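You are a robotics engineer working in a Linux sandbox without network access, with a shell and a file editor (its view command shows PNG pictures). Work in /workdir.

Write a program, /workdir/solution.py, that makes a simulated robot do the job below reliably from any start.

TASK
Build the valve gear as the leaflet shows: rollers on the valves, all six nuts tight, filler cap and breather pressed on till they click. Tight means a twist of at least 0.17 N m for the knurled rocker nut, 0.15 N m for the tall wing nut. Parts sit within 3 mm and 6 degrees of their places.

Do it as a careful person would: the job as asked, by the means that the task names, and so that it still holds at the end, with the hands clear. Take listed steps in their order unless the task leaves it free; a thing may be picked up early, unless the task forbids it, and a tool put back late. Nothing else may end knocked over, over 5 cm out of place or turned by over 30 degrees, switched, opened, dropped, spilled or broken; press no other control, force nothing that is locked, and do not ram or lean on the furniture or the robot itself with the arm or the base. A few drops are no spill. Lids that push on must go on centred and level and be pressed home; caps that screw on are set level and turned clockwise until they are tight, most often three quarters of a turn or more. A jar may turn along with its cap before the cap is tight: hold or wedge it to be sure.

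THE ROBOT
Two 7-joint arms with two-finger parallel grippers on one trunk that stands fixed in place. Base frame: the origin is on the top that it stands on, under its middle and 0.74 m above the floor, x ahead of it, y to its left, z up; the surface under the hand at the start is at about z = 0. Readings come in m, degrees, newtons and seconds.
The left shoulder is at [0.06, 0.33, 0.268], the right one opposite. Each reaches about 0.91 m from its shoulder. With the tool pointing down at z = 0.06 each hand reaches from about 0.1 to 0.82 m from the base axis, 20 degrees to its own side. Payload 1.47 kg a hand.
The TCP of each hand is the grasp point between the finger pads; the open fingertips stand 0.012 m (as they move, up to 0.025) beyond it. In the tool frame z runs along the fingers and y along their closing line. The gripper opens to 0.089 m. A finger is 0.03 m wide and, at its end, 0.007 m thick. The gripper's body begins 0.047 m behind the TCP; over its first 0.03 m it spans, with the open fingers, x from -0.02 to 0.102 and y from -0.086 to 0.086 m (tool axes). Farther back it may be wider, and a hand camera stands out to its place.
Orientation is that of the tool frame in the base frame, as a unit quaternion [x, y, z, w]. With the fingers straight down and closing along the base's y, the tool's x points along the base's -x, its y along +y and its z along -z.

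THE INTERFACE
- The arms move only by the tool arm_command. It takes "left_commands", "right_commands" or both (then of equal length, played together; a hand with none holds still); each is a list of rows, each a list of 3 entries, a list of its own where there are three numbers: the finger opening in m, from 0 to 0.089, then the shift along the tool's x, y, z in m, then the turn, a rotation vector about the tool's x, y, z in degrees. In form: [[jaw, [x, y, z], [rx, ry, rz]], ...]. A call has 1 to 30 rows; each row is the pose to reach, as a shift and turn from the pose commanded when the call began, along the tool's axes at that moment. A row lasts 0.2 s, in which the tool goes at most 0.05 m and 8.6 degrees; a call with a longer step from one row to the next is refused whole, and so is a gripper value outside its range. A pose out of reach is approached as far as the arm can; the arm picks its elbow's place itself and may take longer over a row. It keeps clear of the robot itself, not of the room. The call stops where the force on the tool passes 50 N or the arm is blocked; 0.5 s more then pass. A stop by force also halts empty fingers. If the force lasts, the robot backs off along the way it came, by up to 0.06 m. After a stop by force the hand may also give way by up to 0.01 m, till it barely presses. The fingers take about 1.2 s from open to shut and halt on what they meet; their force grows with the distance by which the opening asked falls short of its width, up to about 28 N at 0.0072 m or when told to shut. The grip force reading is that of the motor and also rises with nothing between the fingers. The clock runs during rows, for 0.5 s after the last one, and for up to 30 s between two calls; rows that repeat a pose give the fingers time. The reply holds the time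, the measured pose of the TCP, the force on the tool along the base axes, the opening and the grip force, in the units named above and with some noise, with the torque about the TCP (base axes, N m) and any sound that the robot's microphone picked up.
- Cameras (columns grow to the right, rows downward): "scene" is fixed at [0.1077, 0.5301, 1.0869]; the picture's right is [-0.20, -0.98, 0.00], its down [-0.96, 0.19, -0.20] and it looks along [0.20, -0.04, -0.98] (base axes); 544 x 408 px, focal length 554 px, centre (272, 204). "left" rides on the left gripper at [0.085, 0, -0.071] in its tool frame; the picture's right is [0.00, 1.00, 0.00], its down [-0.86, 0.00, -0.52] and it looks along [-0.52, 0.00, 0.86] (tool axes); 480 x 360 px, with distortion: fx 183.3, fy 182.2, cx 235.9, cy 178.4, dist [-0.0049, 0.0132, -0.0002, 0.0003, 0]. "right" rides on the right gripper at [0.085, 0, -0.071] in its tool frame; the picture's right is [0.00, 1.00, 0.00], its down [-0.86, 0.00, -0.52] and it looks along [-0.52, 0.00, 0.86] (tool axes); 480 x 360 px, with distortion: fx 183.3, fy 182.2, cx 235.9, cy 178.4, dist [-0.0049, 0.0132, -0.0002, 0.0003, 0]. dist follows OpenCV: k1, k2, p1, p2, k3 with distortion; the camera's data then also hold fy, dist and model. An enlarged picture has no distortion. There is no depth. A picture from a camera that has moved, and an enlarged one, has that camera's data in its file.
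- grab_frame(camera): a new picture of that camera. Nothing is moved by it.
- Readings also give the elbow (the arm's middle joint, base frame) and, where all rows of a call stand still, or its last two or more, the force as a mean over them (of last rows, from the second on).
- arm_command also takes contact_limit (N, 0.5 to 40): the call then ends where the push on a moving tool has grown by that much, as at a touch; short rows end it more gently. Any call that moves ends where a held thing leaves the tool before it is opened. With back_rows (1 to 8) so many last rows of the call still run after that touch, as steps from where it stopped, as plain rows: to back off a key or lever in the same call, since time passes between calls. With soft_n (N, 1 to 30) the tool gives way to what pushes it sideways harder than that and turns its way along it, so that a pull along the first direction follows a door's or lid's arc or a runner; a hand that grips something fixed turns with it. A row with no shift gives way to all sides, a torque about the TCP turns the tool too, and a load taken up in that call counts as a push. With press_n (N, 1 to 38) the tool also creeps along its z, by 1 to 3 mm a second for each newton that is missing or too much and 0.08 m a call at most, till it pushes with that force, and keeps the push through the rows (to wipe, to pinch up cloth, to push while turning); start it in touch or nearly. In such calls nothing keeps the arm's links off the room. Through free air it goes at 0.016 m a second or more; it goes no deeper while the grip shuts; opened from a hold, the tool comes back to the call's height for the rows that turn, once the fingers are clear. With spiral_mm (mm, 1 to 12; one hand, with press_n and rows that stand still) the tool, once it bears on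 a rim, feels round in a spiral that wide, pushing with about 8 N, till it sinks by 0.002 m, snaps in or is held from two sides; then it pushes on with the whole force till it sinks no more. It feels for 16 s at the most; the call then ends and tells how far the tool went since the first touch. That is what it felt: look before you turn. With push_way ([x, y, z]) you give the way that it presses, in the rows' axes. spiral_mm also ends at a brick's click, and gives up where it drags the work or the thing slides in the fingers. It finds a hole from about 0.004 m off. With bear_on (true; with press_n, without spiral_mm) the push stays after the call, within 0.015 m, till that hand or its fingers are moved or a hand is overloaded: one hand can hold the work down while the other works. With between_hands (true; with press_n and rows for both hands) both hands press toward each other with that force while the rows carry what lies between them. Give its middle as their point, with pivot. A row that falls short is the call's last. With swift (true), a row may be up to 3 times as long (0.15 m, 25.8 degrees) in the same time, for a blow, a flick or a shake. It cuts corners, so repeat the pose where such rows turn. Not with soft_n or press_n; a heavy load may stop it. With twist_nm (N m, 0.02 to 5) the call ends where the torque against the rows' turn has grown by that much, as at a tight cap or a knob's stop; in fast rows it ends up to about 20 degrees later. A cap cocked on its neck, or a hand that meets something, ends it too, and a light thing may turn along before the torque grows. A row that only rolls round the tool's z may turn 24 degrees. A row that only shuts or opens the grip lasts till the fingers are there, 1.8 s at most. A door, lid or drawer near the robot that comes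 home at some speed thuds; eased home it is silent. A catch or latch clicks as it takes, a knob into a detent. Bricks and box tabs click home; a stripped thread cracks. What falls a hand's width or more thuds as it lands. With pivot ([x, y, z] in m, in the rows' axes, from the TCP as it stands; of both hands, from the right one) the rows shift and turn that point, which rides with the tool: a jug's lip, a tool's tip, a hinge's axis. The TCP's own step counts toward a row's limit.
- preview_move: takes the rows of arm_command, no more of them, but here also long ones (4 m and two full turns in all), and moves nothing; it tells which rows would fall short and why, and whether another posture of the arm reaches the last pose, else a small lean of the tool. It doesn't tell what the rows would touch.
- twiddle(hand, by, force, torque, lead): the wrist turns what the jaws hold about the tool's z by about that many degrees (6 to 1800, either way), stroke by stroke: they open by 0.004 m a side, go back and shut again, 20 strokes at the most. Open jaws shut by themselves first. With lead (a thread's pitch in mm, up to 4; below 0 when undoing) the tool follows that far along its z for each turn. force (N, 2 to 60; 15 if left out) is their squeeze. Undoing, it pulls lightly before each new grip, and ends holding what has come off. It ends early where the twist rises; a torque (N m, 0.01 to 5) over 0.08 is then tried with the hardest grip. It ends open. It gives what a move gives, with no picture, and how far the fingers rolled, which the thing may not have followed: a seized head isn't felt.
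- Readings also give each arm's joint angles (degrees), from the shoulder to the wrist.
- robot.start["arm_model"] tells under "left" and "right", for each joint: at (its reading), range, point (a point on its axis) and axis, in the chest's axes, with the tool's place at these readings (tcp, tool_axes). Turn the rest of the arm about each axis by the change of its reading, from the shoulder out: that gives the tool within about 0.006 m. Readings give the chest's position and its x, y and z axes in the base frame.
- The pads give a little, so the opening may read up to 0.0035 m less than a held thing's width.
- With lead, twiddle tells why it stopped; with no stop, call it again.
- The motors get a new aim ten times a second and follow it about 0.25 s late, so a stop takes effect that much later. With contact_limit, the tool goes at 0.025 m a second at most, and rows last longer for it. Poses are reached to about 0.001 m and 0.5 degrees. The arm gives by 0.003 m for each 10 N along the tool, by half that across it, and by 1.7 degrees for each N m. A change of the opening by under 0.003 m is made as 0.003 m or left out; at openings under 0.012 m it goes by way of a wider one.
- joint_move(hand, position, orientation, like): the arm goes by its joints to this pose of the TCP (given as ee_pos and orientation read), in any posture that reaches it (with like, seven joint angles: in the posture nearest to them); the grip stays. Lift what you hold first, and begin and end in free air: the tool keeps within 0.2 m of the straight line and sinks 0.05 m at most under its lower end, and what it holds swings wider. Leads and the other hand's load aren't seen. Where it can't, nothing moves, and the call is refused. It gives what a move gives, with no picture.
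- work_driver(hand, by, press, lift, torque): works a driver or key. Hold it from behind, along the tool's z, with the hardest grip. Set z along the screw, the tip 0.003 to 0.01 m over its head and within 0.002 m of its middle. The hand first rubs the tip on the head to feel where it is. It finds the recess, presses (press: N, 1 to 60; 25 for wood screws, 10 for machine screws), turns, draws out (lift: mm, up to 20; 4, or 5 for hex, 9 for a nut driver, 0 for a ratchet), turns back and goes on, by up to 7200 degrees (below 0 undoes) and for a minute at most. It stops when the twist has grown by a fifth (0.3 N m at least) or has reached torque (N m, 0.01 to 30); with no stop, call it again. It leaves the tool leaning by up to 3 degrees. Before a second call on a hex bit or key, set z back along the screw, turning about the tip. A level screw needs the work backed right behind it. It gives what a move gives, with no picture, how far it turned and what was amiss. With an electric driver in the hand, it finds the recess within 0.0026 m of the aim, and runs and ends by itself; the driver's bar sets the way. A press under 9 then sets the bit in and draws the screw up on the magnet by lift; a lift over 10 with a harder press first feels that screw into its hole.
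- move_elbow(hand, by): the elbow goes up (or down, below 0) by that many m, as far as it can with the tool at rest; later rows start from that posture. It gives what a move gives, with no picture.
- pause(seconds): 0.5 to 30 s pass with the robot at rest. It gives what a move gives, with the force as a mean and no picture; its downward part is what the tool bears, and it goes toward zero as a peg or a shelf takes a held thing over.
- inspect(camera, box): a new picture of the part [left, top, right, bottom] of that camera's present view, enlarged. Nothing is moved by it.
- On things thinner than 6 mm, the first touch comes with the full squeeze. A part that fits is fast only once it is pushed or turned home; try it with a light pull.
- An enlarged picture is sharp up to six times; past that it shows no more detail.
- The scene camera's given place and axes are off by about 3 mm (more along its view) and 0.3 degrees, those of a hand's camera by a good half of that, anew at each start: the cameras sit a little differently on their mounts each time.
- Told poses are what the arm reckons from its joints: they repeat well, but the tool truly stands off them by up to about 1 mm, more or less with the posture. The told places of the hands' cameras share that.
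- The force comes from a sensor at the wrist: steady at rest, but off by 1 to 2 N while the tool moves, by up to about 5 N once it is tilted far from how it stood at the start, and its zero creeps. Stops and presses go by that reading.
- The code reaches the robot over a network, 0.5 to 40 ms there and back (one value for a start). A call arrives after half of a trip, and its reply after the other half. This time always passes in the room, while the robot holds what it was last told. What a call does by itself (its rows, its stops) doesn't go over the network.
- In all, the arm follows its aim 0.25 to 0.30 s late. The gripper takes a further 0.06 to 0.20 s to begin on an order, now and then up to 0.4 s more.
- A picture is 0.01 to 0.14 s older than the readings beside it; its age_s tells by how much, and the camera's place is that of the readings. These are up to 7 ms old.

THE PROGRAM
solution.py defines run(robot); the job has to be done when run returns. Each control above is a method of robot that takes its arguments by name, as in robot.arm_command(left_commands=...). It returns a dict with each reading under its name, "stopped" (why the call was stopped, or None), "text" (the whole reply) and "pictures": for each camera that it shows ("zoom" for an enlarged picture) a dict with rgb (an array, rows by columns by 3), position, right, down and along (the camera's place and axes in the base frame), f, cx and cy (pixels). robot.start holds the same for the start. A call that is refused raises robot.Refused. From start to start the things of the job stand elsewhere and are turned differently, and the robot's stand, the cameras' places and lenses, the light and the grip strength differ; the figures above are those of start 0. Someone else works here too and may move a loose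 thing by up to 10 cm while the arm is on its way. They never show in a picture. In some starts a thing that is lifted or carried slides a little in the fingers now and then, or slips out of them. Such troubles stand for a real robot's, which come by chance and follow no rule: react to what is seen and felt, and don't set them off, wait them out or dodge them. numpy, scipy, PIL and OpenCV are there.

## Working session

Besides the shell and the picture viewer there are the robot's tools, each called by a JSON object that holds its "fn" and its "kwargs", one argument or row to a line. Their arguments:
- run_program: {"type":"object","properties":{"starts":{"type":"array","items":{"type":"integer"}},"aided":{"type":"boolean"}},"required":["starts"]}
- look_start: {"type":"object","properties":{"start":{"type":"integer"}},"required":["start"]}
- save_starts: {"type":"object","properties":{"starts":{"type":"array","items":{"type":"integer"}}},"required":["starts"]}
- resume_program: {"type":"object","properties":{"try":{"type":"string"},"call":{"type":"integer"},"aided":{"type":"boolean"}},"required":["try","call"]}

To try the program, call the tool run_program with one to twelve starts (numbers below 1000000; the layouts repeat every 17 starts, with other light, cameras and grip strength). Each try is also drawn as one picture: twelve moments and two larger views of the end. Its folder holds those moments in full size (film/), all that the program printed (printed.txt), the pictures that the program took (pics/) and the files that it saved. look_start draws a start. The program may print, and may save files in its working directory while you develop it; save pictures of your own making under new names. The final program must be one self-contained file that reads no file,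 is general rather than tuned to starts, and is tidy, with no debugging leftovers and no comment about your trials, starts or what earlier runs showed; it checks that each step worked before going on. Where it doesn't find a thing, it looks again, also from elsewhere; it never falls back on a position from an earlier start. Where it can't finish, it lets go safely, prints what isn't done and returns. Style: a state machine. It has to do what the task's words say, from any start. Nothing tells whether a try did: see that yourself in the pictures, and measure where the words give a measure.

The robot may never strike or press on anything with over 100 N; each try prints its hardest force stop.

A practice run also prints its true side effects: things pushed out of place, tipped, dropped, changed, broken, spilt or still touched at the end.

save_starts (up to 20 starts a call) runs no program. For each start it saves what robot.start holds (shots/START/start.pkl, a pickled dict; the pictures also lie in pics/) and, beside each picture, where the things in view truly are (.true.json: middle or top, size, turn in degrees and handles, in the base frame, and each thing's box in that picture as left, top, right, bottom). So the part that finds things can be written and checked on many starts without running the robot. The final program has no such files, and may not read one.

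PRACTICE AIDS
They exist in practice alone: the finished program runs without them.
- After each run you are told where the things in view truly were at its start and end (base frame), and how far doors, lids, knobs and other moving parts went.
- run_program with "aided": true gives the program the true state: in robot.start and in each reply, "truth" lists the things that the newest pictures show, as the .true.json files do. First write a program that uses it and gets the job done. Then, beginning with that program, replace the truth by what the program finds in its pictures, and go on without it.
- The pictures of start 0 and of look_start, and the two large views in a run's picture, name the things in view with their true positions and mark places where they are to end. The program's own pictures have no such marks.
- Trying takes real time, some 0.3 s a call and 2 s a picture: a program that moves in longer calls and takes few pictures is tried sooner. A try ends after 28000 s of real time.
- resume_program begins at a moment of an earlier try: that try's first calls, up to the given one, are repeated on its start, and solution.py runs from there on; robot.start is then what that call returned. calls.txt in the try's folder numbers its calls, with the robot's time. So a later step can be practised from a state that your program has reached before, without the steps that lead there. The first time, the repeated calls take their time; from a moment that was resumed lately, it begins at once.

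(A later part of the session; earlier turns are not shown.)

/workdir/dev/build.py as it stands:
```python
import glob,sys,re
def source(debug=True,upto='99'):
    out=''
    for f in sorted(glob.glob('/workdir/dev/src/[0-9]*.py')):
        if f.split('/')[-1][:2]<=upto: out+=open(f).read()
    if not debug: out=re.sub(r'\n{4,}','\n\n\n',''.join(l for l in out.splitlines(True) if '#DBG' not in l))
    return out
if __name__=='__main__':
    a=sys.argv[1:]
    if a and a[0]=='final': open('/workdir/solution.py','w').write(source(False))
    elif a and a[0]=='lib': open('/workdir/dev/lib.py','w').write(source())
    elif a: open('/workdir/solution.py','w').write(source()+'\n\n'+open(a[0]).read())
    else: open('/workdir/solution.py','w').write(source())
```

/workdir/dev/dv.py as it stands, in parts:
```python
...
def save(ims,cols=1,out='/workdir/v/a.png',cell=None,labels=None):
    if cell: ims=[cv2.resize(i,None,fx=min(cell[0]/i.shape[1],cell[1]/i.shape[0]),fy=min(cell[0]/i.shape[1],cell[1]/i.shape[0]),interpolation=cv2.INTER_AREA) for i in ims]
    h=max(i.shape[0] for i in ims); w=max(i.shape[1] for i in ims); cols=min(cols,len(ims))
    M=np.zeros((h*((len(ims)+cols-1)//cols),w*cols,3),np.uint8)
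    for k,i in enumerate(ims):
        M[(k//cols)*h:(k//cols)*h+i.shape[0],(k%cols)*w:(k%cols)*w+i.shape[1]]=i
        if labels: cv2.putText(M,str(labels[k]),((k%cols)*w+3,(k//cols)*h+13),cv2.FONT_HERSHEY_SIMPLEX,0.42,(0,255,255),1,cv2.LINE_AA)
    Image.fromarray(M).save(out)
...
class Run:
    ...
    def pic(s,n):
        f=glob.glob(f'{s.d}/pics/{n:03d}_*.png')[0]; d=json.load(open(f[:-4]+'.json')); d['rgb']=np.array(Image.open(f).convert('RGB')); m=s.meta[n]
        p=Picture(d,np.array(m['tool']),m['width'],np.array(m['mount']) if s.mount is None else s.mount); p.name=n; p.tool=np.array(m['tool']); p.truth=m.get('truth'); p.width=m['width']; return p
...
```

```bash
cd /workdir; cat dev/src/30_tables.py | sed -n 1,200p; cat dev/dv.py
```

```text
# ---------------------------------------------------------------- the things of the job (millimetres)
# A part's frame has its origin in the middle of its underside and z up as it is fitted.
# The station's frame is the head's: on the bench under its middle, the pushrods towards +x.

VALVES = (-60, -20, 20, 60)
END_STUDS = (-96, 96)
NUT_PITCH, NUT_THREAD, WING_PITCH = 1.25 * MM, 8 * MM, 1.0 * MM

ROD = Shape([drum(0, 0, 8, (4, 66), "steel"), drum(0, 0, 6.7, (1.1, 68.9), "steel"), drum(0, 0, 3.9, (0, 70), "steel")],
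            has_shaft=True)
GUIDE = Shape([slab(0, 0, 16, 58, (0, 10), "cream", 4.2)],
              [(0, y, z, 9, side) for y in (-20, 20) for z, side in ((0, -1), (10, 1))])
ROCKER = Shape([block((-21, 30.5), (-7.5, 7.5), (6.2, 16), "gold", 2.5),
                *(block((-9.5, 9.5), (s * 7.5, s * 10.2), (0, 16), "gold") for s in (-1, 1)),
                *(block((-29.5, -21), (s * 4.5, s * 7.5), (6.8, 15.3), "gold") for s in (-1, 1)),
                moved(shift(-25 * MM, 0, 11 * MM) @ turn(X, 90), drum(0, 0, 10, (-4.3, 4.3), "steel")),
                drum(25, 0, 8.2, (16, 19), "black")],
               [(0, 0, 16, 8.6, 1), (0, 0, 6.2, 8.6, -1)])
NUT = Shape([drum(0, 0, 22, (4, 14.8), "black"), drum(0, 0, 13.5, (0, 4), "black")],
            [(0, 0, 14.8, 9.3, 1), (0, 0, 0, 9, -1)], 1.2)
GASKET = Shape([*(block((s * 38.8, s * 47), (-76, 76), (0, 4), "cork") for s in (-1, 1)),
                *(block((-47, 47), (s * 76, s * 106), (0, 4), "cork") for s in (-1, 1))],
               [(0, y, z, 7, side) for y in END_STUDS for z, side in ((0, -1), (4, 1))], 2.5)
COVER = Shape([*(block((-47, 47), (s * 76.3, s * 106), (0, 4.4), "red") for s in (-1, 1)),
               *(block((s * 39.5, s * 47), (-76.3, 76.3), (0, 4.4), "red") for s in (-1, 1)),
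               slab(0, 0, 84, 158, (5, 62), "clear"),
               *(block((s * 38, s * 43), (-79.8, 79.8), (59, 61.3), "red") for s in (-1, 1)),
               *(block((-38, 38), (s * 74.5, s * 79.8), (59, 61.3), "red") for s in (-1, 1)),
               drum(0, 0, 27.6, (63, 84.3), "red"),
               drum(0, -52, 19.7, (62, 64), "red"), drum(0, -52, 11.6, (64, 74.2), "red")],
              [(0, y, 4.4, 7, 1) for y in END_STUDS] + [(0, 0, 84.3, 20, 1)], 2.5)
WING_NUT = Shape([drum(0, 0, 9.8, (22.5, 65), "steel"), drum(0, 0, 14, (0, 22.5), "steel"),
                  slab(0, 0, 37.5, 7.7, (65, 77), "steel", 2.5)], has_shaft=True)
CAP = Shape([drum(0, 0, 37.4, (1.5, 14.7), "yellow"), drum(0, 0, 34, (0, 1.5), "yellow")], [(0, 0, 0, 28, -1)])
BREATHER = Shape([drum(0, 0, 18.2, (0, 12), "black"), drum(0, 0, 27, (12, 28.4), "blue"),
                  drum(0, 0, 28.4, (28.4, 30.4), "steel"), drum(0, 0, 23.8, (32, 32.5), "steel")])

HEAD = Shape([slab(0, 0, 125, 233, (0, 5.5), "dark", 6), slab(0, 0, 96, 214, (5.5, 42.5), "dark", 8),
              slab(0, 0, 96, 214, (42.5, 50), "cream", 8),
              *(slab(0, y, 14.7, 14.7, (50, 83.8), "steel") for y in VALVES),
              *(drum(0, y, 8, (83.8, 106), "steel") for y in VALVES),
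              *(drum(-25, y, 19.3, (50, 77), "blue") for y in VALVES),
              *(drum(-25, y, 21, (77, 79), "black") for y in VALVES),
              *(drum(-25, y, 6.5, (79, 83.2), "steel") for y in VALVES),
              *(drum(0, y, 5.6, (50, 74.3), "steel") for y in END_STUDS)],
             [(25, y, 50, 8.4, 1) for y in VALVES], 2.5)
HOLDER = Shape([slab(0, -222, 124, 156, (0, 22), "dark", 4)], step=3)
TRAY = Shape([slab(5.5, 221.7, 139, 155.5, (0, 4), "dark", 4),
              *(slab(37.2, 222 + y, 53.7, 14.2, (4, 13.7), "cream") for y in VALVES),
              *(drum(37.2, 222 + y, 6.2, (13.7, 21), "steel") for y in VALVES),
              *(drum(-34, 222 + y, 6.2, (4, 11), "steel") for y in VALVES)], step=2.5)
RACK = Shape([slab(160.2, 185, 107.5, 223.5, (0, 4), "dark", 4),
              *(slab(160.2, 186 + y, 104.5, 10.5, (4, 11.5), "cream") for y in (-86, 86)),
              *(drum(160.2, 186 + y, 5.2, (4, 18), "steel") for y in END_STUDS)], step=2.5)
STATION = Shape(HEAD.list + HOLDER.list + TRAY.list, step=4)
LEAFLET = Shape([moved(turn(Y, 25), block((0, 6), (-219, 219), heights, "cream"))
                 for heights in ((0, 30), (30, 60), (60, 110), (110, 190), (190, 310))], step=10)
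NEIGHBOURS = Shape([block((-70, 230), (-1100, -350), (0, 60), "dark"),
                    *(moved(shift(0.235, -0.72) @ turn(Y, 25), block((0, 6), (-380, 380), heights, "cream"))
                      for heights in ((0, 110), (110, 310)))], step=15)
BENCH_TOP = ((-0.34, -0.322), (0.36, 0.353))  # the corners (m) of this station's share of the bench
WALL = shift(0.41)


@dataclass(eq=False)
class Grip:
    """Where the pads can pinch a part (mm): the middle of the closing line, the width there, the turns that take y
    to that line, and how far the fingertips may reach past it. A grip that costs 1 only serves to move the part."""
    middle: tuple
    width: float
    ways: list
    depth: float
    cost: float = 0.0


@dataclass(eq=False)
class Kind:
    """A kind of part and how it is fitted."""
    name: str
    shape: Shape
    tint: str
    seats: list  # where such parts are fitted, in the station's frame
    entry: float  # how high above its seat it meets the rim of its hole or the tip of its stud
    grips: list
    rests: list  # the ways it can lie
    leans: tuple  # by how many degrees it may lean on something
    twins: tuple = ()  # turns that leave it as it was
    is_round: bool = False
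    homes: list = field(default_factory=list)  # where such parts stand ready, if they have a stand
    slant: float = 0.0  # how far the tool may lean from the part's axis while fitting it
    fall: float = 0.0  # how far above its seat the fingers have to let go
    rolls: tuple = (0,)  # by how many degrees it may tip between the pads
    leeway: int = 0  # the gap (mm) that the open fingers keep from other things at the seat
    plain: float = 0.5  # the share of its edges that show when it is there
    plain_fallen: float = 0.5  # the same when it lies on its side
    fastening: str = ""
    torque: float = 0.0

    @property
    def is_small(self):
        return self.shape.reach < 0.05

    @property
    def spins(self):
        """Whether it may be fitted turned any way about its own axis."""
        return self.is_round or self.torque > 0


def places(x, ys, z):
    return [shift(x * MM, y * MM, z * MM) for y in ys]


UPRIGHT, ON_SIDE, OTHER_SIDE, OVERTURNED = (turn(X, a) for a in (0, 90, -90, 180))
HALF_TURN = turn(Z, 180)
ANY_WAY, EITHER_WAY = [UPRIGHT, ON_SIDE, OVERTURNED], (HALF_TURN, OVERTURNED, HALF_TURN @ OVERTURNED)
ALL_ROUND = [turn(Z, a) for a in range(0, 360, 15)]
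ACROSS_X, ACROSS_Y, ACROSS_Z = ALL_ROUND[6::12], ALL_ROUND[::12], [ON_SIDE, OTHER_SIDE]

RODS = Kind("pushrod", ROD, "steel", places(25, VALVES, 14), 0.036,
            [Grip((0, 0, z), 8, ALL_ROUND, 8) for z in (62, 8)] + [Grip((0, 0, 35), 70, ACROSS_Z, 3.5, 1)],
            [ON_SIDE], (10, 20), (OVERTURNED,), True,
            homes=places(36, (-281, -241, -201, -161), 4), slant=57, plain=0.35, plain_fallen=0.42)
GUIDES = Kind("pushrod guide", GUIDE, "cream", places(25, (-40, 40), 50), 0.034,
              [Grip((0, 0, 5), 58, ACROSS_Y, 3), Grip((0, 0, 5), 16, ACROSS_X, 3, 0.5),
               Grip((0, 0, 5), 10, ACROSS_Z, 6, 1)], [UPRIGHT, turn(Y, 90)], (18,), EITHER_WAY, slant=23)
ROCKERS = Kind("rocker", ROCKER, "gold", places(0, VALVES, 77.8), 0.0232,
               [Grip((0, 0, 10), 20.4, ACROSS_Y, 6), Grip((0.5, 0, 11), 60, ACROSS_X, 7, 1),
                Grip((0, 0, 11), 15, ACROSS_Y, 7, 1), Grip((0, 0, 8), 16, ACROSS_Z, 7, 1)],
               ANY_WAY + [OTHER_SIDE], (18,), slant=34)
NUTS = Kind("knurled nut", NUT, "black", places(0, VALVES, 94), 0.013,
            [Grip((0, 0, 9.5), 22, ALL_ROUND, 3.5), Grip((0, 0, 7.4), 14.8, ACROSS_Z, 7, 1)],
            ANY_WAY, (20, 40), is_round=True, fastening="twiddle", torque=0.17)
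GASKETS = Kind("gasket", GASKET, "cork", places(0, [0], 50), 0.025,
               [Grip((x, 0, 2), 8.2, ACROSS_X, 3) for x in (-42.9, 42.9)], [UPRIGHT], (8, 20), EITHER_WAY,
               fall=0.016, rolls=(0, -6, 6, -13, 13, -21, 21), leeway=-2, plain=0.47)
COVERS = Kind("cover", COVER, "red", places(0, [0], 54), 0.021,
              [Grip((0, 0, 76), 27.6, ALL_ROUND, 8)], [UPRIGHT], (8,), slant=12, plain=0.4)
WING_NUTS = Kind("wing nut", WING_NUT, "steel", places(0, END_STUDS, 58.4), 0.0166,
                 [Grip((0, 0, 73), 7.7, ACROSS_Y, 7), Grip((0, 0, 40), 9.8, ALL_ROUND, 7, 1),
                  Grip((0, 0, 14), 14, ALL_ROUND, 7, 1), Grip((0, 0, 38.5), 77, ACROSS_Z, 5, 1)],
                 [UPRIGHT, ON_SIDE], (10, 20), (HALF_TURN,), homes=places(-36, (-276, -166), 22),
                 plain=0.35, plain_fallen=0.48, fastening="strokes", torque=0.15)
BREATHERS = Kind("breather", BREATHER, "cream", places(0, [-52], 118.4), 0.011,
                 [Grip((0, 0, 23), 27, ALL_ROUND, 8), Grip((0, 0, 16.25), 32.5, ACROSS_Z, 7, 1)],
                 ANY_WAY, (15, 30), is_round=True, fastening="press")
CAPS = Kind("filler cap", CAP, "yellow", places(0, [0], 130.4), 0.009,
            [Grip((0, 0, 8.5), 37.4, ALL_ROUND, 5), Grip((0, 0, 7.35), 14.7, ACROSS_Z, 9, 1)],
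            ANY_WAY, (15,), is_round=True, fastening="press")
LEAFLET_ORDER = (RODS, GUIDES, ROCKERS, NUTS, GASKETS, COVERS, WING_NUTS, BREATHERS, CAPS)


# ---------------------------------------------------------------- the gripper (tool frame)

CAMERA = pose((0.085, 0, -0.071), spin(Y * -31.2) @ spin(Z * 90))
WIDEST = 0.089


def fingertip(opening):
    """How far the fingertips stand beyond the TCP."""
    return np.sqrt(0.055 ** 2 - (opening / 2 - 0.009) ** 2) - 0.03


def strut(a, b, width, thickness):
    """A link of the gripper between two points (y, z)."""
    (ya, za), (yb, zb) = a, b
    lean = np.degrees(np.arctan2(ya - yb, zb - za))
    return moved(shift(0, ya * MM, za * MM) @ turn(X, lean),
                 slab(0, 0, width, thickness, (-4, span(a, b) + 4), "black"))


@lru_cache(maxsize=None)
def gripper(opening_mm, shut_to_mm=None):
    """The gripper's solids; with shut_to_mm, all that its fingers sweep while they shut that far."""
    half, inner = opening_mm / 2, (opening_mm if shut_to_mm is None else shut_to_mm) / 2
    tip = fingertip(2 * inner * MM) / MM
    solids = [block((-24, 35), (-54, 54), (-150, -46), "steel"), block((-58, -24), (-35, 35), (-150, -78), "black"),
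              drum(0, 0, 90, (-290, -150), "steel"), block((66, 103), (-20, 20), (-112, -54), "clear"),
              block((35, 70), (-20, 20), (-150, -95), "clear")]
    for s in (-1, 1):
        solids += [block((-15, 15), (s * inner, s * (half + 7)), (tip - 38, tip), "black"),
                   block((-8, 8), (s * (half + 7), s * (half + 13.5)), (tip - 45, tip - 10), "black"),
                   strut((s * (half + 8), tip - 44), (s * (half + 44), tip - 68), 22, 16),
                   strut((s * (half + 8), tip - 44), (s * 20, -68), 26, 12)]
    return Solids.of(solids)


@lru_cache(maxsize=None)
def gripper_points(opening_mm, shut_to_mm):
    """Points (as columns) all over the gripper as it shuts, closest together on the fingers."""
    solids, points = gripper(opening_mm, shut_to_mm), []
    for frame, half in zip(solids.frames, solids.half):
        behind = max(0.0, -frame[2, 3] - 0.01)
        half = half + min(0.1 * behind, 2 * MM)
        ranges = [np.linspace(-h, h, 2 + int(2 * h / (4 * MM + 0.05 * behind))) for h in half]
        grid = np.stack(np.meshgrid(*ranges), -1).reshape(-1, 3)
        points.append(carry(frame, grid[(np.abs(grid) == half).any(1)]))
    points = np.vstack(points)
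    return columns(points[solids.distance(points) < 8 * MM])
import sys,json,glob,pickle,time
sys.path.insert(0,'/workdir/dev')
import build
exec(compile(build.source(),'/workdir/dev/lib.py','exec'))
open('/workdir/dev/lib.py','w').write(build.source())
from PIL import Image
np.set_printoptions(precision=4,suppress=True,linewidth=170)
def rundir(run): return glob.glob(f'/workdir/runs/{run:03d}_*')[0]
def raw(run,n):
    f=glob.glob(f'{rundir(run)}/pics/{n:03d}_*.png')[0]
    d=json.load(open(f[:-4]+'.json')); d['rgb']=np.array(Image.open(f).convert('RGB')); return d
def load(run,n,mount=None): return Picture(raw(run,n),mount)
def overlay(p,items,k=2,gain=1,crop=None,others=None):
    im=p.rgb if gain==1 else (255*(p.rgb/255.)**(1/gain)).astype(np.uint8)
    im=cv2.resize(im,None,fx=k,fy=k,interpolation=cv2.INTER_CUBIC); allp=[]
    for j,(s,T) in enumerate(items):
        _,px,n=p.outline(s,T,others); allp.append(px)
        for u in (px+0.5)*k-0.5: cv2.circle(im,tuple(np.round(u*16).astype(int).tolist()),14,[(0,255,255),(255,0,255),(0,255,0)][j%3],-1,cv2.LINE_AA,4)
    if crop is not None and len(np.vstack(allp)):
        a=np.vstack(allp); lo=np.maximum(0,(a.min(0)-crop)*k).astype(int); hi=((a.max(0)+crop)*k).astype(int); im=im[lo[1]:hi[1],lo[0]:hi[0]]
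    return im
def save(ims,cols=1,out='/workdir/v/a.png',cell=None,labels=None):
    if cell: ims=[cv2.resize(i,None,fx=min(cell[0]/i.shape[1],cell[1]/i.shape[0]),fy=min(cell[0]/i.shape[1],cell[1]/i.shape[0]),interpolation=cv2.INTER_AREA) for i in ims]
    h=max(i.shape[0] for i in ims); w=max(i.shape[1] for i in ims); cols=min(cols,len(ims))
    M=np.zeros((h*((len(ims)+cols-1)//cols),w*cols,3),np.uint8)
    for k,i in enumerate(ims):
        M[(k//cols)*h:(k//cols)*h+i.shape[0],(k%cols)*w:(k%cols)*w+i.shape[1]]=i
        if labels: cv2.putText(M,str(labels[k]),((k%cols)*w+3,(k//cols)*h+13),cv2.FONT_HERSHEY_SIMPLEX,0.42,(0,255,255),1,cv2.LINE_AA)
    Image.fromarray(M).save(out)
def say(*a): print(*a)
TR=pickle.load(open('/workdir/dev/truth.pkl','rb'))
class Run:
    def __init__(s,name):
        s.d=f'/workdir/runs/{name}'; s.start=int(name.split('start')[-1]); s.meta={}
        for l in open(s.d+'/pictures.txt'): m=eval(l); s.meta[m['n']]=m
        s.log=open(s.d+'/log.txt').read().split('\n'); s.mount=None; s.H=shift(*TR[s.start%17]['H'],0)
        if os.path.exists(s.d+'/cal.pkl'): s.H,s.mount=pickle.load(open(s.d+'/cal.pkl','rb'))
    def pic(s,n):
        f=glob.glob(f'{s.d}/pics/{n:03d}_*.png')[0]; d=json.load(open(f[:-4]+'.json')); d['rgb']=np.array(Image.open(f).convert('RGB')); m=s.meta[n]
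        p=Picture(d,np.array(m['tool']),m['width'],np.array(m['mount']) if s.mount is None else s.mount); p.name=n; p.tool=np.array(m['tool']); p.truth=m.get('truth'); p.width=m['width']; return p
    def heads(s): return [s.pic(int(l.split()[1])) for l in s.log if l.startswith('head ')]
    def survey(s): return [s.pic(int(l.split()[1])) for l in s.log if l[:1].isdigit()]
    def closes(s,name=''):
        for l in s.log:
            if l.startswith('close') and name in l:
                c=np.array(eval('['+l.split('[')[1])); ns=eval('['+l.split('[')[2]); nm=l[6:l.index('[')-1]
                th=[x for x in s.things() if x['name']==nm and span(x['centre'],c)<0.003]
                yield nm,c,(th[0] if th else None),[s.pic(n) for n in ns]
    def things(s): return pickle.load(open(s.d+'/things.pkl','rb'))
    def bench(s):
        b=Bench([np.array([0.06,0.33,0]),np.array([0.06,-0.33,0])]); b.station=s.H; b.leaflet=shift(0.24); return b
import os
D13=[f'013_start{s}' for s in (18,19,20,21,22,23,24,25,26,28,30,33)]
DropJob=Job
def job_at(name,pick):
    from resume import states
    d=pick(states(name)); job,_=restore(d)
    for a in (job.arm,job.idle_arm):
        if not hasattr(a.chain,'wall'): a.chain.wall=job.bench.station@WALL
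    return job,d
PlantJob=Job
```

```bash
cd /workdir; cat dev/src/20_shapes.py | sed -n 100,231p; ls runs/037_start134/pics | grep -n "079[0-9]\|^79[0-9]\|^8[5][0-9]" | head -30
```

```text
        return np.bincount(p[hit], minlength=len(points)) > 0


def outline(solid, step):
    """Points round a solid's cross-section, about a step apart, and the outward normals there."""
    a, b = solid.half[:2] - solid.radius
    points, normals = [], []
    for k, (sx, sy) in enumerate(((1, 1), (-1, 1), (-1, -1), (1, -1))):
        n = int(np.ceil(np.pi / 2 * solid.radius / step))
        for t in (k + (np.arange(n) + 0.5) / max(n, 1)) * np.pi / 2:
            normals.append(np.array([np.cos(t), np.sin(t), 0]))
            points.append(np.array([sx * a, sy * b, 0]) + solid.radius * normals[-1])
        normal = np.round(spin(Z * 90 * (k + 1)) @ X)
        length = 2 * (b if k % 2 else a)
        n = int(round(length / step))
        for t in (np.arange(n) + 0.5) / max(n, 1):
            normals.append(normal)
            points.append(np.array([sx * a, sy * b, 0]) + solid.radius * normal + t * length * np.cross(Z, normal))
    return np.array(points), np.array(normals)


def spread(half, step):
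    n = max(1, int(round(2 * half / step)))
    return ((np.arange(n) + 0.5) / n * 2 - 1) * half


class Shape:
    """Solids and the rims of their holes, sampled into edge points and skin points.

    holes: (x, y, z, diameter, +1 or -1 for the way that the face looks), in millimetres.
    has_shaft: whether the first solid is a polished shaft.
    """

    def __init__(self, solids, holes=(), step=1.5, has_shaft=False):
        self.list, self.solids, self.step, self.has_shaft = solids, Solids.of(solids), step * MM, has_shaft
        self.holes = np.array(holes, float).reshape(-1, 5) * (MM, MM, MM, MM, 1)

    @cached_property
    def edges(self):
        """Rows of: point, tangent, the normals of the two faces that meet there, is-smooth, solid's index."""
        rows = []

        def add(T, point, tangent, one, other, smooth, index):
            parts = np.broadcast_arrays(point, tangent, one, other)
            rows.append(np.column_stack([carry(T, parts[0])] + [v @ T[:3, :3].T for v in parts[1:]]
                                        + [np.tile((smooth, index), (len(parts[0]), 1))]))

        for i, s in enumerate(self.list):
            if s.colour == "clear":
                continue
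            points, normals = outline(s, self.step)
            for side in (-1, 1):
                add(s.T, points + side * s.half[2] * Z, np.cross(Z, normals), normals, side * Z, 0, i)
            heights = np.outer(spread(s.half[2], self.step), Z)
            facet = 10 if s.radius else 90
            for t in np.arange(facet / 2, 360, facet):
                normal, one, other = (spin(Z * (t + d)) @ X for d in (0, -facet / 2, facet / 2))
                foot = np.sign(normal) * (s.half - s.radius) + s.radius * normal
                add(s.T, foot * (1, 1, 0) + heights, Z, one, other, s.radius > 0, i)
        for x, y, z, diameter, side in self.holes:
            points, normals = outline(drum(0, 0, diameter / MM, (0, 0), ""), 0.4 * self.step)
            add(shift(x, y, z), points, np.cross(Z, normals), side * Z, side * Z, 0, -1)
        rows = np.vstack(rows)
        point, one, other = rows[:, :3], rows[:, 6:9], rows[:, 9:12]
        buried = self.solids.distance(point) < -0.1 * MM
        flush = np.zeros(len(rows), bool)
        for a, b in ((one, other), (other, one)):
            flush |= ((self.solids.distance(point + 0.2 * MM * (a - b)) < 0) & (rows[:, 13] >= 0)
                      & (self.solids.distance(point + 0.2 * MM * (a + b)) > 0) & (rows[:, 12] == 0)
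                      & (self.solids.distance(point + 0.2 * MM * (b - a)) > 0))
        return rows[~buried & ~flush]

    @cached_property
    def skin(self):
        """Points on the outer surface, their normals, colours and solids' indices."""
        points, normals, owners = [], [], []
        step = 1.4 * self.step
        for i, s in enumerate(self.list):
            rim, out = outline(s, step)
            grid = np.array([(x, y, 0) for x in spread(s.half[0], step) for y in spread(s.half[1], step)])
            grid = grid[self.solids[[i]].distance(carry(s.T, grid)) < 0]
            faces = [(rim + z * Z, out) for z in spread(s.half[2], step)]
            faces += [(grid + side * s.half[2] * Z, np.tile(side * Z, (len(grid), 1))) for side in (-1, 1)]
            for p, n in faces:
                points.append(carry(s.T, p))
                normals.append(n @ s.T[:3, :3].T)
                owners.append(np.full(len(p), i))
        points, normals, owners = np.vstack(points), np.vstack(normals), np.concatenate(owners)
        keep = self.solids.distance(points + 0.2 * MM * normals) > 0
        for x, y, z, diameter, _ in self.holes:
            keep &= (np.hypot(points[:, 0] - x, points[:, 1] - y) > diameter / 2) | (abs(points[:, 2] - z) > 0.1 * MM)
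        colours = np.array([s.colour for s in self.list])[owners]
        return points[keep], normals[keep], colours[keep], owners[keep]

    @cached_property
    def cloud(self):
        """Points all over the surface, corners included, for collision checks."""
        return np.vstack([self.skin[0], self.edges[self.edges[:, 12] == 0, :3]])

    @cached_property
    def centre(self):
        return (self.cloud.min(0) + self.cloud.max(0)) / 2

    @cached_property
    def reach(self):
        return float(np.linalg.norm(self.cloud - self.centre, axis=1).max())

    def height(self, turned):
        """How high its centre is above its lowest point when it is turned so."""
        return -((self.cloud - self.centre) @ turned[2, :3]).min()

    def edges_seen(self, T, eye, others=None):
        """Points and tangents of the edges that an eye sees when the shape is at T."""
        e, own_eye = self.edges, carry(inverse(T), eye)
        sight = own_eye - e[:, :3]
        one, other = (e[:, 6:9] * sight).sum(1) > 0, (e[:, 9:12] * sight).sum(1) > 0
        e = e[np.where(e[:, 12] > 0, one != other, one | other)]
        e = e[~self.solids.hide(e[:, :3], own_eye, e[:, 13])]
        points, tangents = carry(T, e[:, :3]), e[:, 3:6] @ T[:3, :3].T
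        seen = ~others.hide(points, eye) if others is not None else slice(None)
        return points[seen], tangents[seen]

    def skin_seen(self, T, eye, others=None):
        """Points, colours and weights (the share of their area that faces the eye) of the skin in view."""
        points, normals, colours, owners = self.skin
        own_eye = carry(inverse(T), eye)
        facing = (normals * unit(own_eye - points)).sum(1)
        seen = np.nonzero((facing > 0.15) & (colours != "clear"))[0]
        seen = seen[~self.solids.hide(points[seen], own_eye, owners[seen])]
        if others is not None:
            seen = seen[~others.hide(carry(T, points[seen]), eye)]
        return carry(T, points[seen]), colours[seen], facing[seen]
611:796_zoom.json
612:796_zoom.png
637:850_zoom.json
638:850_zoom.png
639:851_zoom.json
640:851_zoom.png
641:853_zoom.json
642:853_zoom.png
643:855_zoom.json
644:855_zoom.png
645:857_zoom.json
646:857_zoom.png
```

```bash
cd /workdir; cat > /tmp/a.py <<'E'
from dv import *
r=Run('037_start134')
ims=[r.pic(n).rgb for n in (788,796,853,857)]
save(ims,2,cell=(640,480),labels=[788,796,853,857])
for n in (788,796): print(r.pic(n).truth)
E
./py /tmp/a.py | cut -c1-900
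```

```text
[{'name': 'pushrod', 'centre': [0.315, 0.553, 0.049], 'size': [0.008, 0.008, 0.07], 'yaw': 55.0, 'tilt': 1, 'foot_top_z': [0.014, 0.084]}, {'name': 'rocker arm', 'centre': [0.29, 0.553, 0.088], 'size': [0.021, 0.061, 0.02], 'yaw': -90.0, 'tilt': 0, 'foot_top_z': [0.078, 0.097]}, {'name': 'pushrod', 'centre': [0.315, 0.513, 0.049], 'size': [0.008, 0.008, 0.07], 'yaw': 37.0, 'tilt': 1, 'foot_top_z': [0.014, 0.084]}, {'name': 'rocker arm', 'centre': [0.29, 0.473, 0.088], 'size': [0.021, 0.061, 0.02], 'yaw': -90.0, 'tilt': 0, 'foot_top_z': [0.078, 0.097]}, {'name': 'pushrod', 'centre': [0.314, 0.473, 0.049], 'size': [0.008, 0.008, 0.07], 'yaw': -159.0, 'tilt': 0, 'foot_top_z': [0.014, 0.084]}, {'name': 'rocker arm', 'centre': [0.291, 0.433, 0.088], 'size': [0.021, 0.061, 0.02], 'yaw': -90.0, 'tilt': 0, 'foot_top_z': [0.078, 0.097]}, {'name': 'pushrod', 'centre': [0.315, 0.432, 0.049], 'size'
[{'name': 'pushrod', 'centre': [0.315, 0.553, 0.049], 'size': [0.008, 0.008, 0.07], 'yaw': 55.0, 'tilt': 1, 'foot_top_z': [0.014, 0.084]}, {'name': 'rocker arm', 'centre': [0.29, 0.553, 0.088], 'size': [0.021, 0.061, 0.02], 'yaw': -90.0, 'tilt': 0, 'foot_top_z': [0.078, 0.097]}, {'name': 'pushrod', 'centre': [0.315, 0.513, 0.049], 'size': [0.008, 0.008, 0.07], 'yaw': 37.0, 'tilt': 1, 'foot_top_z': [0.014, 0.084]}, {'name': 'rocker arm', 'centre': [0.29, 0.473, 0.088], 'size': [0.021, 0.061, 0.02], 'yaw': -90.0, 'tilt': 0, 'foot_top_z': [0.078, 0.097]}, {'name': 'pushrod', 'centre': [0.314, 0.473, 0.049], 'size': [0.008, 0.008, 0.07], 'yaw': -159.0, 'tilt': 0, 'foot_top_z': [0.014, 0.084]}, {'name': 'rocker arm', 'centre': [0.291, 0.433, 0.088], 'size': [0.021, 0.061, 0.02], 'yaw': -90.0, 'tilt': 0, 'foot_top_z': [0.078, 0.097]}, {'name': 'pushrod', 'centre': [0.315, 0.432, 0.049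], 'size'
```

View /workdir/v/a.png

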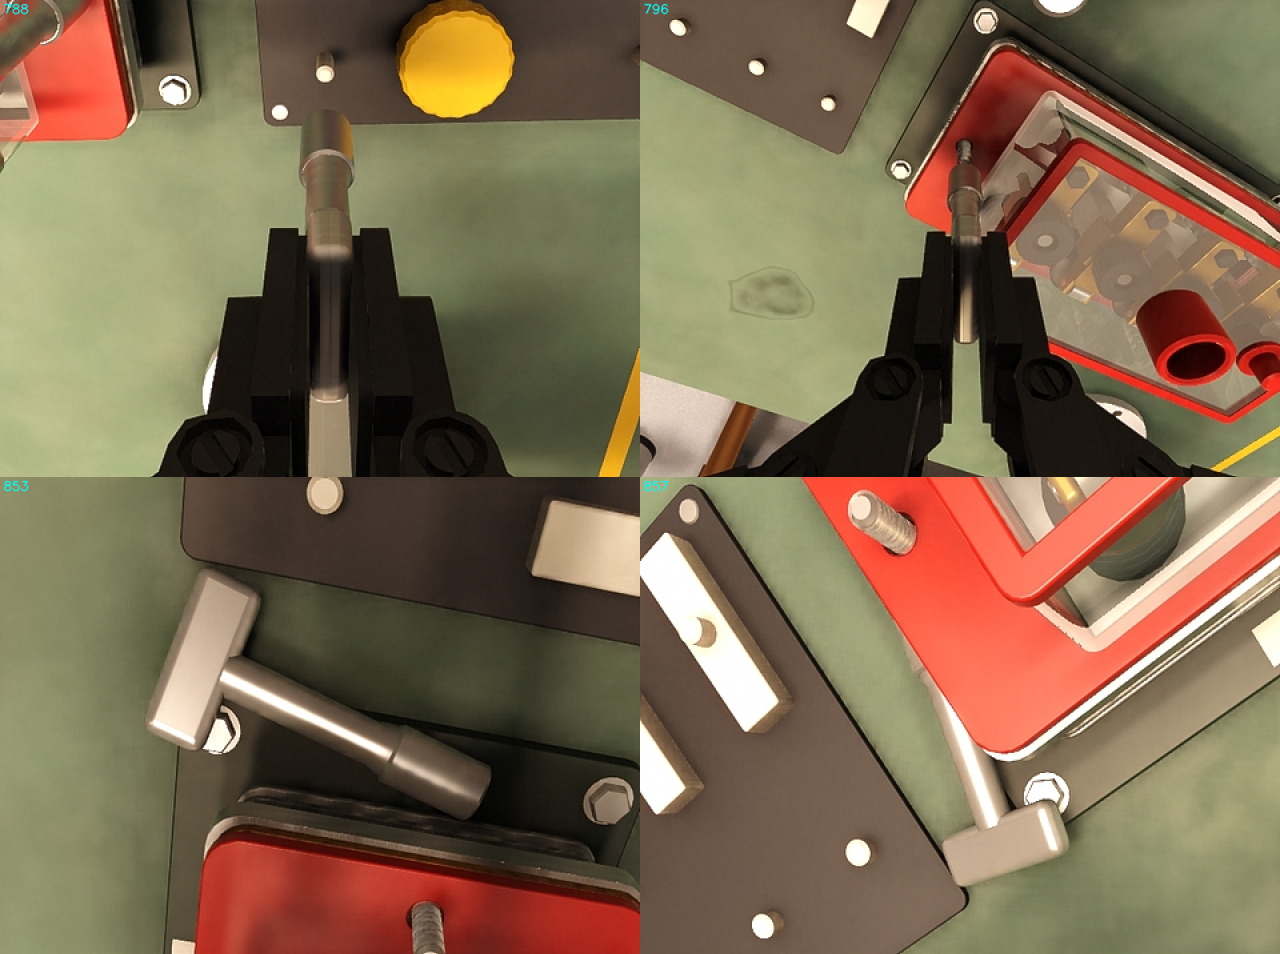

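```bash
cd /workdir; grep -n "FIT 3 wing nut" runs/037_start134/log.txt | head; sed -n '470,484p' runs/037_start134/log.txt | cut -c1-260; grep -n "^79[3-9]\|^80[0-9]\|^81[0-3]" runs/037_start134/trace.txt | cut -c1-420 | head -40
```

```text
473:1930 cpu162 FIT 3 wing nut
  gripped 0.008 [-0.4  0.3 -0.4] [-0.2 -0.3 -0.4]
  true [ 35.1 107.2 -15.2] yaw -80 tilt 0/0.1
  hold 788 <(254.8,325.9,77.6) yaw -1.4 tilt 0.2 m120 e0.65 t0.75> [-0.1 -0.1  0.1] [ 0.1 -0.2  0.4] <(251.9,326.0,71.6) yaw -1.8 tilt 0.7 m124 e0.67 t0.74> [-3.  -0.2  6.1] [0.4 0.5 0.9]
1930 cpu162 FIT 3 wing nut
  swing (254.7,325.6,168.1) yaw -1.3 tilt 0.3v [ -61.  -32.   44.  149. -155.  -58.  143.] -> (290.1,588.4,218.9) yaw 30.0 tilt 0.1v [  -6.    8.  -47.  111. -173.  -63.  155.] 1
  true [ -0.5 -35.8 -17.7] yaw -36 tilt 0/0.1
  hold 796 <(290.1,588.3,80.1) yaw 29.8 tilt 0.2 m61 e0.37 t0.74> [-0.7  0.2  0.1] [ 0.2 -0.1  0.1] <(285.6,585.4,78.6) yaw 30.4 tilt 4.6 m93 e0.51 t0.80> [-6.   0.5  1.6] [-0.  -4.6 -0.4]
  head <(290.5,493.0,-0.0) yaw -0.1 tilt 0.1 m136 e0.47 t0.44> [ 0.2  0.3 -0. ] error 0.9
  lowered to 21.7 [-0.2  0.   0.1] [-0.05, -0.02, -0.01] stopped in row 4 (left hand): the force 
  spiral_mm to 4.4 stopped in row 5 (left hand): it sank and bears again, or is held from two sides; the commanded pose is now the measured one [-0.2 -0.3  0. ]
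1955 cpu164 FASTEN 3 wing nut
  stroke (287.3,589.4,153.3) yaw -149.7 tilt 1.3v 4.4 [-2.7  4.8  1. ] [0.4  0.08 0.  ] 
TROUBLE FASTEN the wing nut does not get tight
1970 cpu164 RECOVER 3 wing nut
1970 cpu164 CHOOSE 3 wing nut
```

```bash
cd /workdir; cat dev/src/50_arm.py; cat dev/src/15_dbg.py
```

```text
# ---------------------------------------------------------------- the arm's postures

class Trouble(Exception):
    """A step did not work; the state machine decides what to do about it."""


TOOL_SPHERES = np.array([(0, 0, 5, 25), (0, 30, -25, 25), (0, -30, -25, 25), (5, 30, -70, 35), (5, -30, -70, 35),
                         (-35, 0, -105, 30), (85, 0, -75, 25), (0, 0, -130, 45), (0, 0, -190, 42),
                         (0, 0, -250, 45)]) * MM
FOOT_GUARD = np.array([(x, side * y, z, distance) for side in (-1, 1) for x, y, z, distance in (
    (0, 30, -40, 101), (0, 60, -80, 90), (85, 0, -80, 86), (-40, 0, -80, 85), (0, 60, 0, 69), (40, 60, 0, 51),
    (-40, 60, 0, 48))]) * MM  # points of the tool frame, and how far the arm keeps them from its own foot's axis
DETOURS = np.vstack([[(0, shoulder, 0, elbow, 0, 0, 0) for shoulder, elbow in ((0, 0), (-15, -20), (10, -25), (-25, -45))],
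                     np.random.default_rng(0).normal(0, (20, 20, 30, 25, 20, 20, 0), (60, 7))])  # joint angles added midway
HARD = 4.0  # the strain from which a posture is not used
ASIDES = [(swing, -back, 0, back / 2, 0, 0, 0) for swing in (0, -45, 45, -90) for back in (0, 35)]  # where else to flip


def effort(posture, others, bend=0):
    """What it takes to go from a posture to each of the others. Flipping the wrist over takes more, flipping it
    back is welcome, and ending with it bent against the sign of bend takes most."""
    flip = (others[:, 5] * posture[5] < 0) * (1.0 if posture[5] > 0 else -0.4)
    return np.linalg.norm(others - posture, axis=1) / 500 + flip + 2.5 * (others[:, 5] * bend < 0)


class Chain:
    """One arm's joints. Postures are rows of seven angles."""

    def __init__(self, start, side):
        model = start["arm_model"][side]
        chest = pose(start["chest position"], np.array(start["chest axes"]).T)
        self.at, (self.low, self.high) = np.array(model["at"]), np.array(model["range"]).T
        self.points, self.axes = carry(chest, model["point"]), unit(np.array(model["axis"]) @ chest[:3, :3].T)
        self.tool = chest @ pose(model["tcp"], Rotation.from_matrix(np.array(model["tool_axes"]).T).as_matrix())
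        self.foot = self.points[0] * (1, 1, 0)
        self.wall = shift(10.0)  # the wall behind the bench, across its own x; far off till the station is found

    def frames(self, q):
        """The tool's poses, and a point on each joint's axis and that axis."""
        T, points, axes = np.tile(np.eye(4), (len(q), 1, 1)), [], []
        for point, axis, turned in zip(self.points, self.axes, np.radians(q - self.at).T):
            points.append(T[:, :3, :3] @ point + T[:, :3, 3])
            axes.append(T[:, :3, :3] @ axis)
            K = np.cross(np.eye(3), axis)
            step = np.tile(np.eye(4), (len(q), 1, 1))
            step[:, :3, :3] += np.multiply.outer(np.sin(turned), K) + np.multiply.outer(1 - np.cos(turned), K @ K)
            step[:, :3, 3] = point - step[:, :3, :3] @ point
            T = T @ step
        return T @ self.tool, np.stack(points, 1), np.stack(axes, 1)

    def solve(self, targets, seeds, rounds=30):
        """Postures that reach the targets, found from the seeds by least steps, and which of them do."""
        q = np.clip(seeds, self.low + 1, self.high - 1)
        targets, error = np.broadcast_to(targets, (len(q), 4, 4)), np.ones((len(q), 6))
        for _ in range(rounds):
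            i = np.nonzero(np.abs(error).max(1) > 1e-4)[0]
            if not len(i):
                break
            T, points, axes = self.frames(q[i])
            turned = Rotation.from_matrix(targets[i, :3, :3] @ T[:, :3, :3].transpose(0, 2, 1)).as_rotvec()
            error[i] = np.hstack([targets[i, :3, 3] - T[:, :3, 3], 0.25 * turned])
            J = np.concatenate([np.cross(axes, T[:, None, :3, 3] - points), 0.25 * axes], 2)
            for _ in range(2):
                square = J.transpose(0, 2, 1) @ J + 2e-5 * np.eye(6)
                step = np.degrees(J @ np.linalg.solve(square, error[i, :, None]))[..., 0]
                at_end = ((q[i] >= self.high - 1) & (step > 0)) | ((q[i] <= self.low + 1) & (step < 0))
                J = J * ~at_end[..., None]
            step *= np.minimum(1, 25 / (np.abs(step).max(1, keepdims=True) + 1e-9))
            q[i] = np.clip(q[i] + step, self.low + 1, self.high - 1)
        return q, np.abs(error).max(1) < 5e-4

    def seeds(self, target):
        """Postures to start from: the elbow swung to either side, the wrist plain or flipped."""
        dx, dy, _ = carry(target, (0, 0, -0.25)) - self.foot
        way, heading = self.axes[0, 2], np.degrees(np.arctan2(dy, dx))
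        q = np.array([(way * heading + swing, -25, -swing, 130, roll, bend, 0) for swing in (0, -35, 35, -70, 70)
                      for roll, bend in ((0, 70), (-160, -65), (160, -65))], float)
        T, _, axes = self.frames(q)
        own_x, own_z = T[:, :3, 0], axes[:, 6]
        q[:, 6] = np.degrees(np.arctan2(np.cross(own_x, target[:3, 0])[:, None] @ own_z[..., None],
                                        (own_x @ target[:3, 0])[:, None, None]))[:, 0, 0]
        return q

    def off_foot(self, tools):
        """For each tool pose, how much farther the hand is from the arm's own foot than it has to be."""
        points = carry_all(tools, FOOT_GUARD[:, :3]) - self.foot
        points[..., 2] = np.maximum(0, points[..., 2] - 0.25)
        return (np.linalg.norm(points, axis=2) - FOOT_GUARD[:, 3]).min(1)

    def room(self, q):
        """The least gap between the hand or forearm and the arm's own foot and upper arm, the mast, the other
        arm's foot, the bench and the wall."""
        T, points, _ = self.frames(q)
        shoulder, elbow, wrist = points[:, 1], points[:, 3], points[:, 5]
        forearm = np.stack([wrist + share * (elbow - wrist) for share in (0, 0.3, 0.65)], 1)
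        balls = np.concatenate([carry_all(T, TOOL_SPHERES[:, :3]), forearm], 1)
        radii = np.append(TOOL_SPHERES[:, 3], (0.055, 0.05, 0.05))
        gaps = [(balls[..., 2] - radii)[:, -5:].min(1), self.off_foot(T),
                (-carry(inverse(self.wall), balls)[..., 0] - radii).min(1)]
        foot, mast, mirror = np.tile(self.foot, (len(q), 1)), np.zeros((len(q), 3)), (1, -1, 1)
        for a, b, radius, upto in ((foot, shoulder, 0.052, -1), (shoulder, shoulder, 0.08, -1), (shoulder, elbow, 0.06, -2),
                                   (mast, mast + Z, 0.06, None), (foot * mirror, shoulder * mirror, 0.11, None)):
            line, v = (b - a)[:, None], balls - a[:, None]
            t = np.clip((v * line).sum(2) / ((line ** 2).sum(2) + 1e-9), 0, 1)
            gaps.append((np.linalg.norm(v - t[..., None] * line, axis=2) - radii - radius)[:, :upto].min(1))
        return np.min(gaps, 0)

    def strain(self, q):
        """How awkward each posture is: 0 is easy, above 3 is barely usable."""
        slack, room = np.minimum(q - self.low, self.high - q), self.room(q)
        ahead, aside, _ = ((self.frames(q)[1][:, 5] - self.foot) * (1, np.sign(self.foot[1]), 1)).T
        behind_mast = (ramp(np.degrees(np.arctan2(aside, ahead)), -85, -110)
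                       + 4 * ramp(ahead, -0.04, -0.1) * ramp(aside, -0.2, -0.28))
        return (np.maximum(0, 1 - slack / 18) ** 2 @ (3, 1.5, 1.5, 1.5, 1.5, 1.5, 4.5)
                + np.maximum(0, 1 - room / 0.035) ** 2 * 2 + ramp(room, 0.015, 0.0)
                + np.maximum(0, 1 - np.abs(q[:, 5]) / 20) + np.maximum(0, 1 - q[:, 3] / 45) ** 2 * 3
                + (q[:, 2] / 120) ** 2 + 0.5 * (q[:, 5] < 0) + 1.2 * behind_mast)

    def postures(self, paths, near, bend=0):
        """For each path (a few tool poses), the posture at its first pose from which all are easiest, and its strain."""
        paths = np.array(paths)
        seeds = np.array([np.vstack([self.seeds(path[0]), near]) for path in paths])
        count, q, first, strain = seeds.shape[1], seeds.reshape(-1, 7), None, 0
        for targets in paths.transpose(1, 0, 2, 3):
            q, reached = self.solve(np.repeat(targets, count, 0), q)
            first = q if first is None else first
            strain = np.maximum(strain, np.where(reached, self.strain(q), np.inf))
        costs = strain + effort(near, first, bend) + 10 * (strain >= HARD)
        best = costs.reshape(-1, count).argmin(1) + count * np.arange(len(paths))
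        return first[best], strain[best]

    def ways(self, first, last):
        """Yields ways from posture to posture that keep off the robot: straight, or by a detour that stays high.
        A way is a list of legs; to flip over, the wrist first rolls and then bends, where there is room for that."""
        least = min(0.01, *self.room(np.array([first, last]))) - 0.005
        wave, routes = np.sin(np.linspace(0, np.pi, 25))[:, None], [[first, last]]

        def is_free(way):
            heights = self.frames(way)[0][:, 2, 3]
            return (0.15 < heights.min() and heights.max() < 0.65 and ((way > self.low) & (way < self.high)).all()
                    and self.room(way).min() > least)

        if first[5] * last[5] < 0:
            bent = min(first, last, key=lambda q: q[5]) + ASIDES
            flips = [(np.where(np.arange(7) == 5, 30, q), q)[::1 if first[5] > 0 else -1] for q in bent]
            routes = [[first, *flip, last] for flip in flips if is_free(np.linspace(*flip, 25))]
        for detour, route in itertools.product(DETOURS, routes):
            legs = [np.linspace(a, b, 25) + wave * detour * (len(route) == 2 or min(a[5], b[5]) > 0)
                    for a, b in zip(route, route[1:]) if span(a, b) > 0]
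            if legs and is_free(np.vstack(legs)):
                yield legs
import time as _time, os as _os, pickle as _pickle  #DBG
_T0 = _time.time()  #DBG
def say(*a): print(*a, file=open('log.txt', 'a'))  #DBG
def show(T): return f'({T[0,3]*1e3:.1f},{T[1,3]*1e3:.1f},{T[2,3]*1e3:.1f}) yaw {yaw_of(T):.1f} tilt {min(tilt_of(T), 180 - tilt_of(T)):.1f}{"v" if tilt_of(T) > 90 else ""}'  #DBG
def trace(arm, rows, options): open('trace.txt', 'a').write(f"{arm.reply['t']:.1f} {_time.time()-_T0:.0f} {arm.side[0]} n{len(rows)} {options or ''} {show(arm.T)} w{arm.width} F{arm.force.tolist()} T{arm.reply[arm.side+'_torque']} q{np.round(arm.q).astype(int).tolist()} " + ' | '.join(l[:300] for l in arm.reply['text'].split('\n') if not l.startswith(('left', 'right', 'chest', 't:'))) + '\n')  #DBG
def note_picture(arm, p, reply):  #DBG
    p.name = int(max((f.split('_')[0] for f in _os.listdir('pics')), key=int))  #DBG
    p.truth = reply.get('truth')  #DBG
    open('pictures.txt', 'a').write(repr(dict(n=p.name, t=arm.reply['t'], tool=arm.T.round(5).tolist(), width=arm.width, mount=arm.mount.round(5).tolist(), truth=p.truth)) + '\n')  #DBG
class _Pack(_pickle.Pickler):  #DBG
    def persistent_id(s, o):  #DBG
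        if isinstance(o, Kind): return ('kind', LEAFLET_ORDER.index(o))  #DBG
        if isinstance(o, State): return ('state', o.name)  #DBG
        if isinstance(o, Picture): return ('eye', o.T.tolist())  #DBG
        if o is s.robot: return ('robot', 0)  #DBG
        if o is s.shape: return ('shape', 0)  #DBG
    def reducer_override(s, o):  #DBG
        if isinstance(o, type) and o.__name__ in globals() and globals()[o.__name__] is o and o.__module__ == Kind.__module__: return eval, (o.__name__,)  #DBG
        return NotImplemented  #DBG
class _Unpack(_pickle.Unpickler):  #DBG
    def persistent_load(s, i):  #DBG
        if i[0] == 'eye': p = Picture.__new__(Picture); p.T = np.array(i[1]); return p  #DBG
        return LEAFLET_ORDER[i[1]] if i[0] == 'kind' else State[i[1]] if i[0] == 'state' else s.robot if i[0] == 'robot' else Bench(s.feet).robot  #DBG
    def find_class(s, m, n): return (lambda name: globals()[name]) if n == 'eval' else super().find_class(m, n)  #DBG
def checkpoint(job, state):  #DBG
    import io, zlib; f = io.BytesIO(); p = _Pack(f); p.robot, p.shape = job.arm.robot, job.bench.robot  #DBG
    keep = [(a, a.reply, a.lens) for a in (job.arm, job.idle_arm)]  #DBG
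    for a, r, l in keep: a.reply, a.lens = {k: v for k, v in r.items() if k not in ('pictures', 'arm_model', 'truth')}, dict(l, rgb=np.zeros((360, 480, 0), np.uint8))  #DBG
    p.dump((job, state))  #DBG
    for a, r, l in keep: a.reply, a.lens = r, l  #DBG
    _pickle.dump(dict(t=job.arm.reply['t'], state=state.name, steps=len(job.steps), feet=job.bench.feet, blob=zlib.compress(f.getvalue())), open('states.pkl', 'ab'))  #DBG
def restore(d, robot=None):  #DBG
    import io, zlib; u = _Unpack(io.BytesIO(zlib.decompress(d['blob']))); u.robot, u.feet = robot, d['feet']  #DBG
    return u.load()  #DBG
def true_of(picture, part):  #DBG
    c = [t for t in picture.truth or [] if part.kind.name.split()[-1] in t['name'].split() and ('guide' in t['name']) == ('guide' in part.kind.name) and ('nut' in t['name']) == ('nut' in part.kind.name)]  #DBG
    if not c: return ''  #DBG
    t = min(c, key=lambda t: span(t['centre'], part.centre))  #DBG
    return f"{((np.array(t['centre']) - part.centre) / MM).round(1)} yaw {wrap(t['yaw'] + 90 - yaw_of(part.T)):.0f} tilt {t.get('tilt')}/{tilt_of(part.T):.1f}"  #DBG
```

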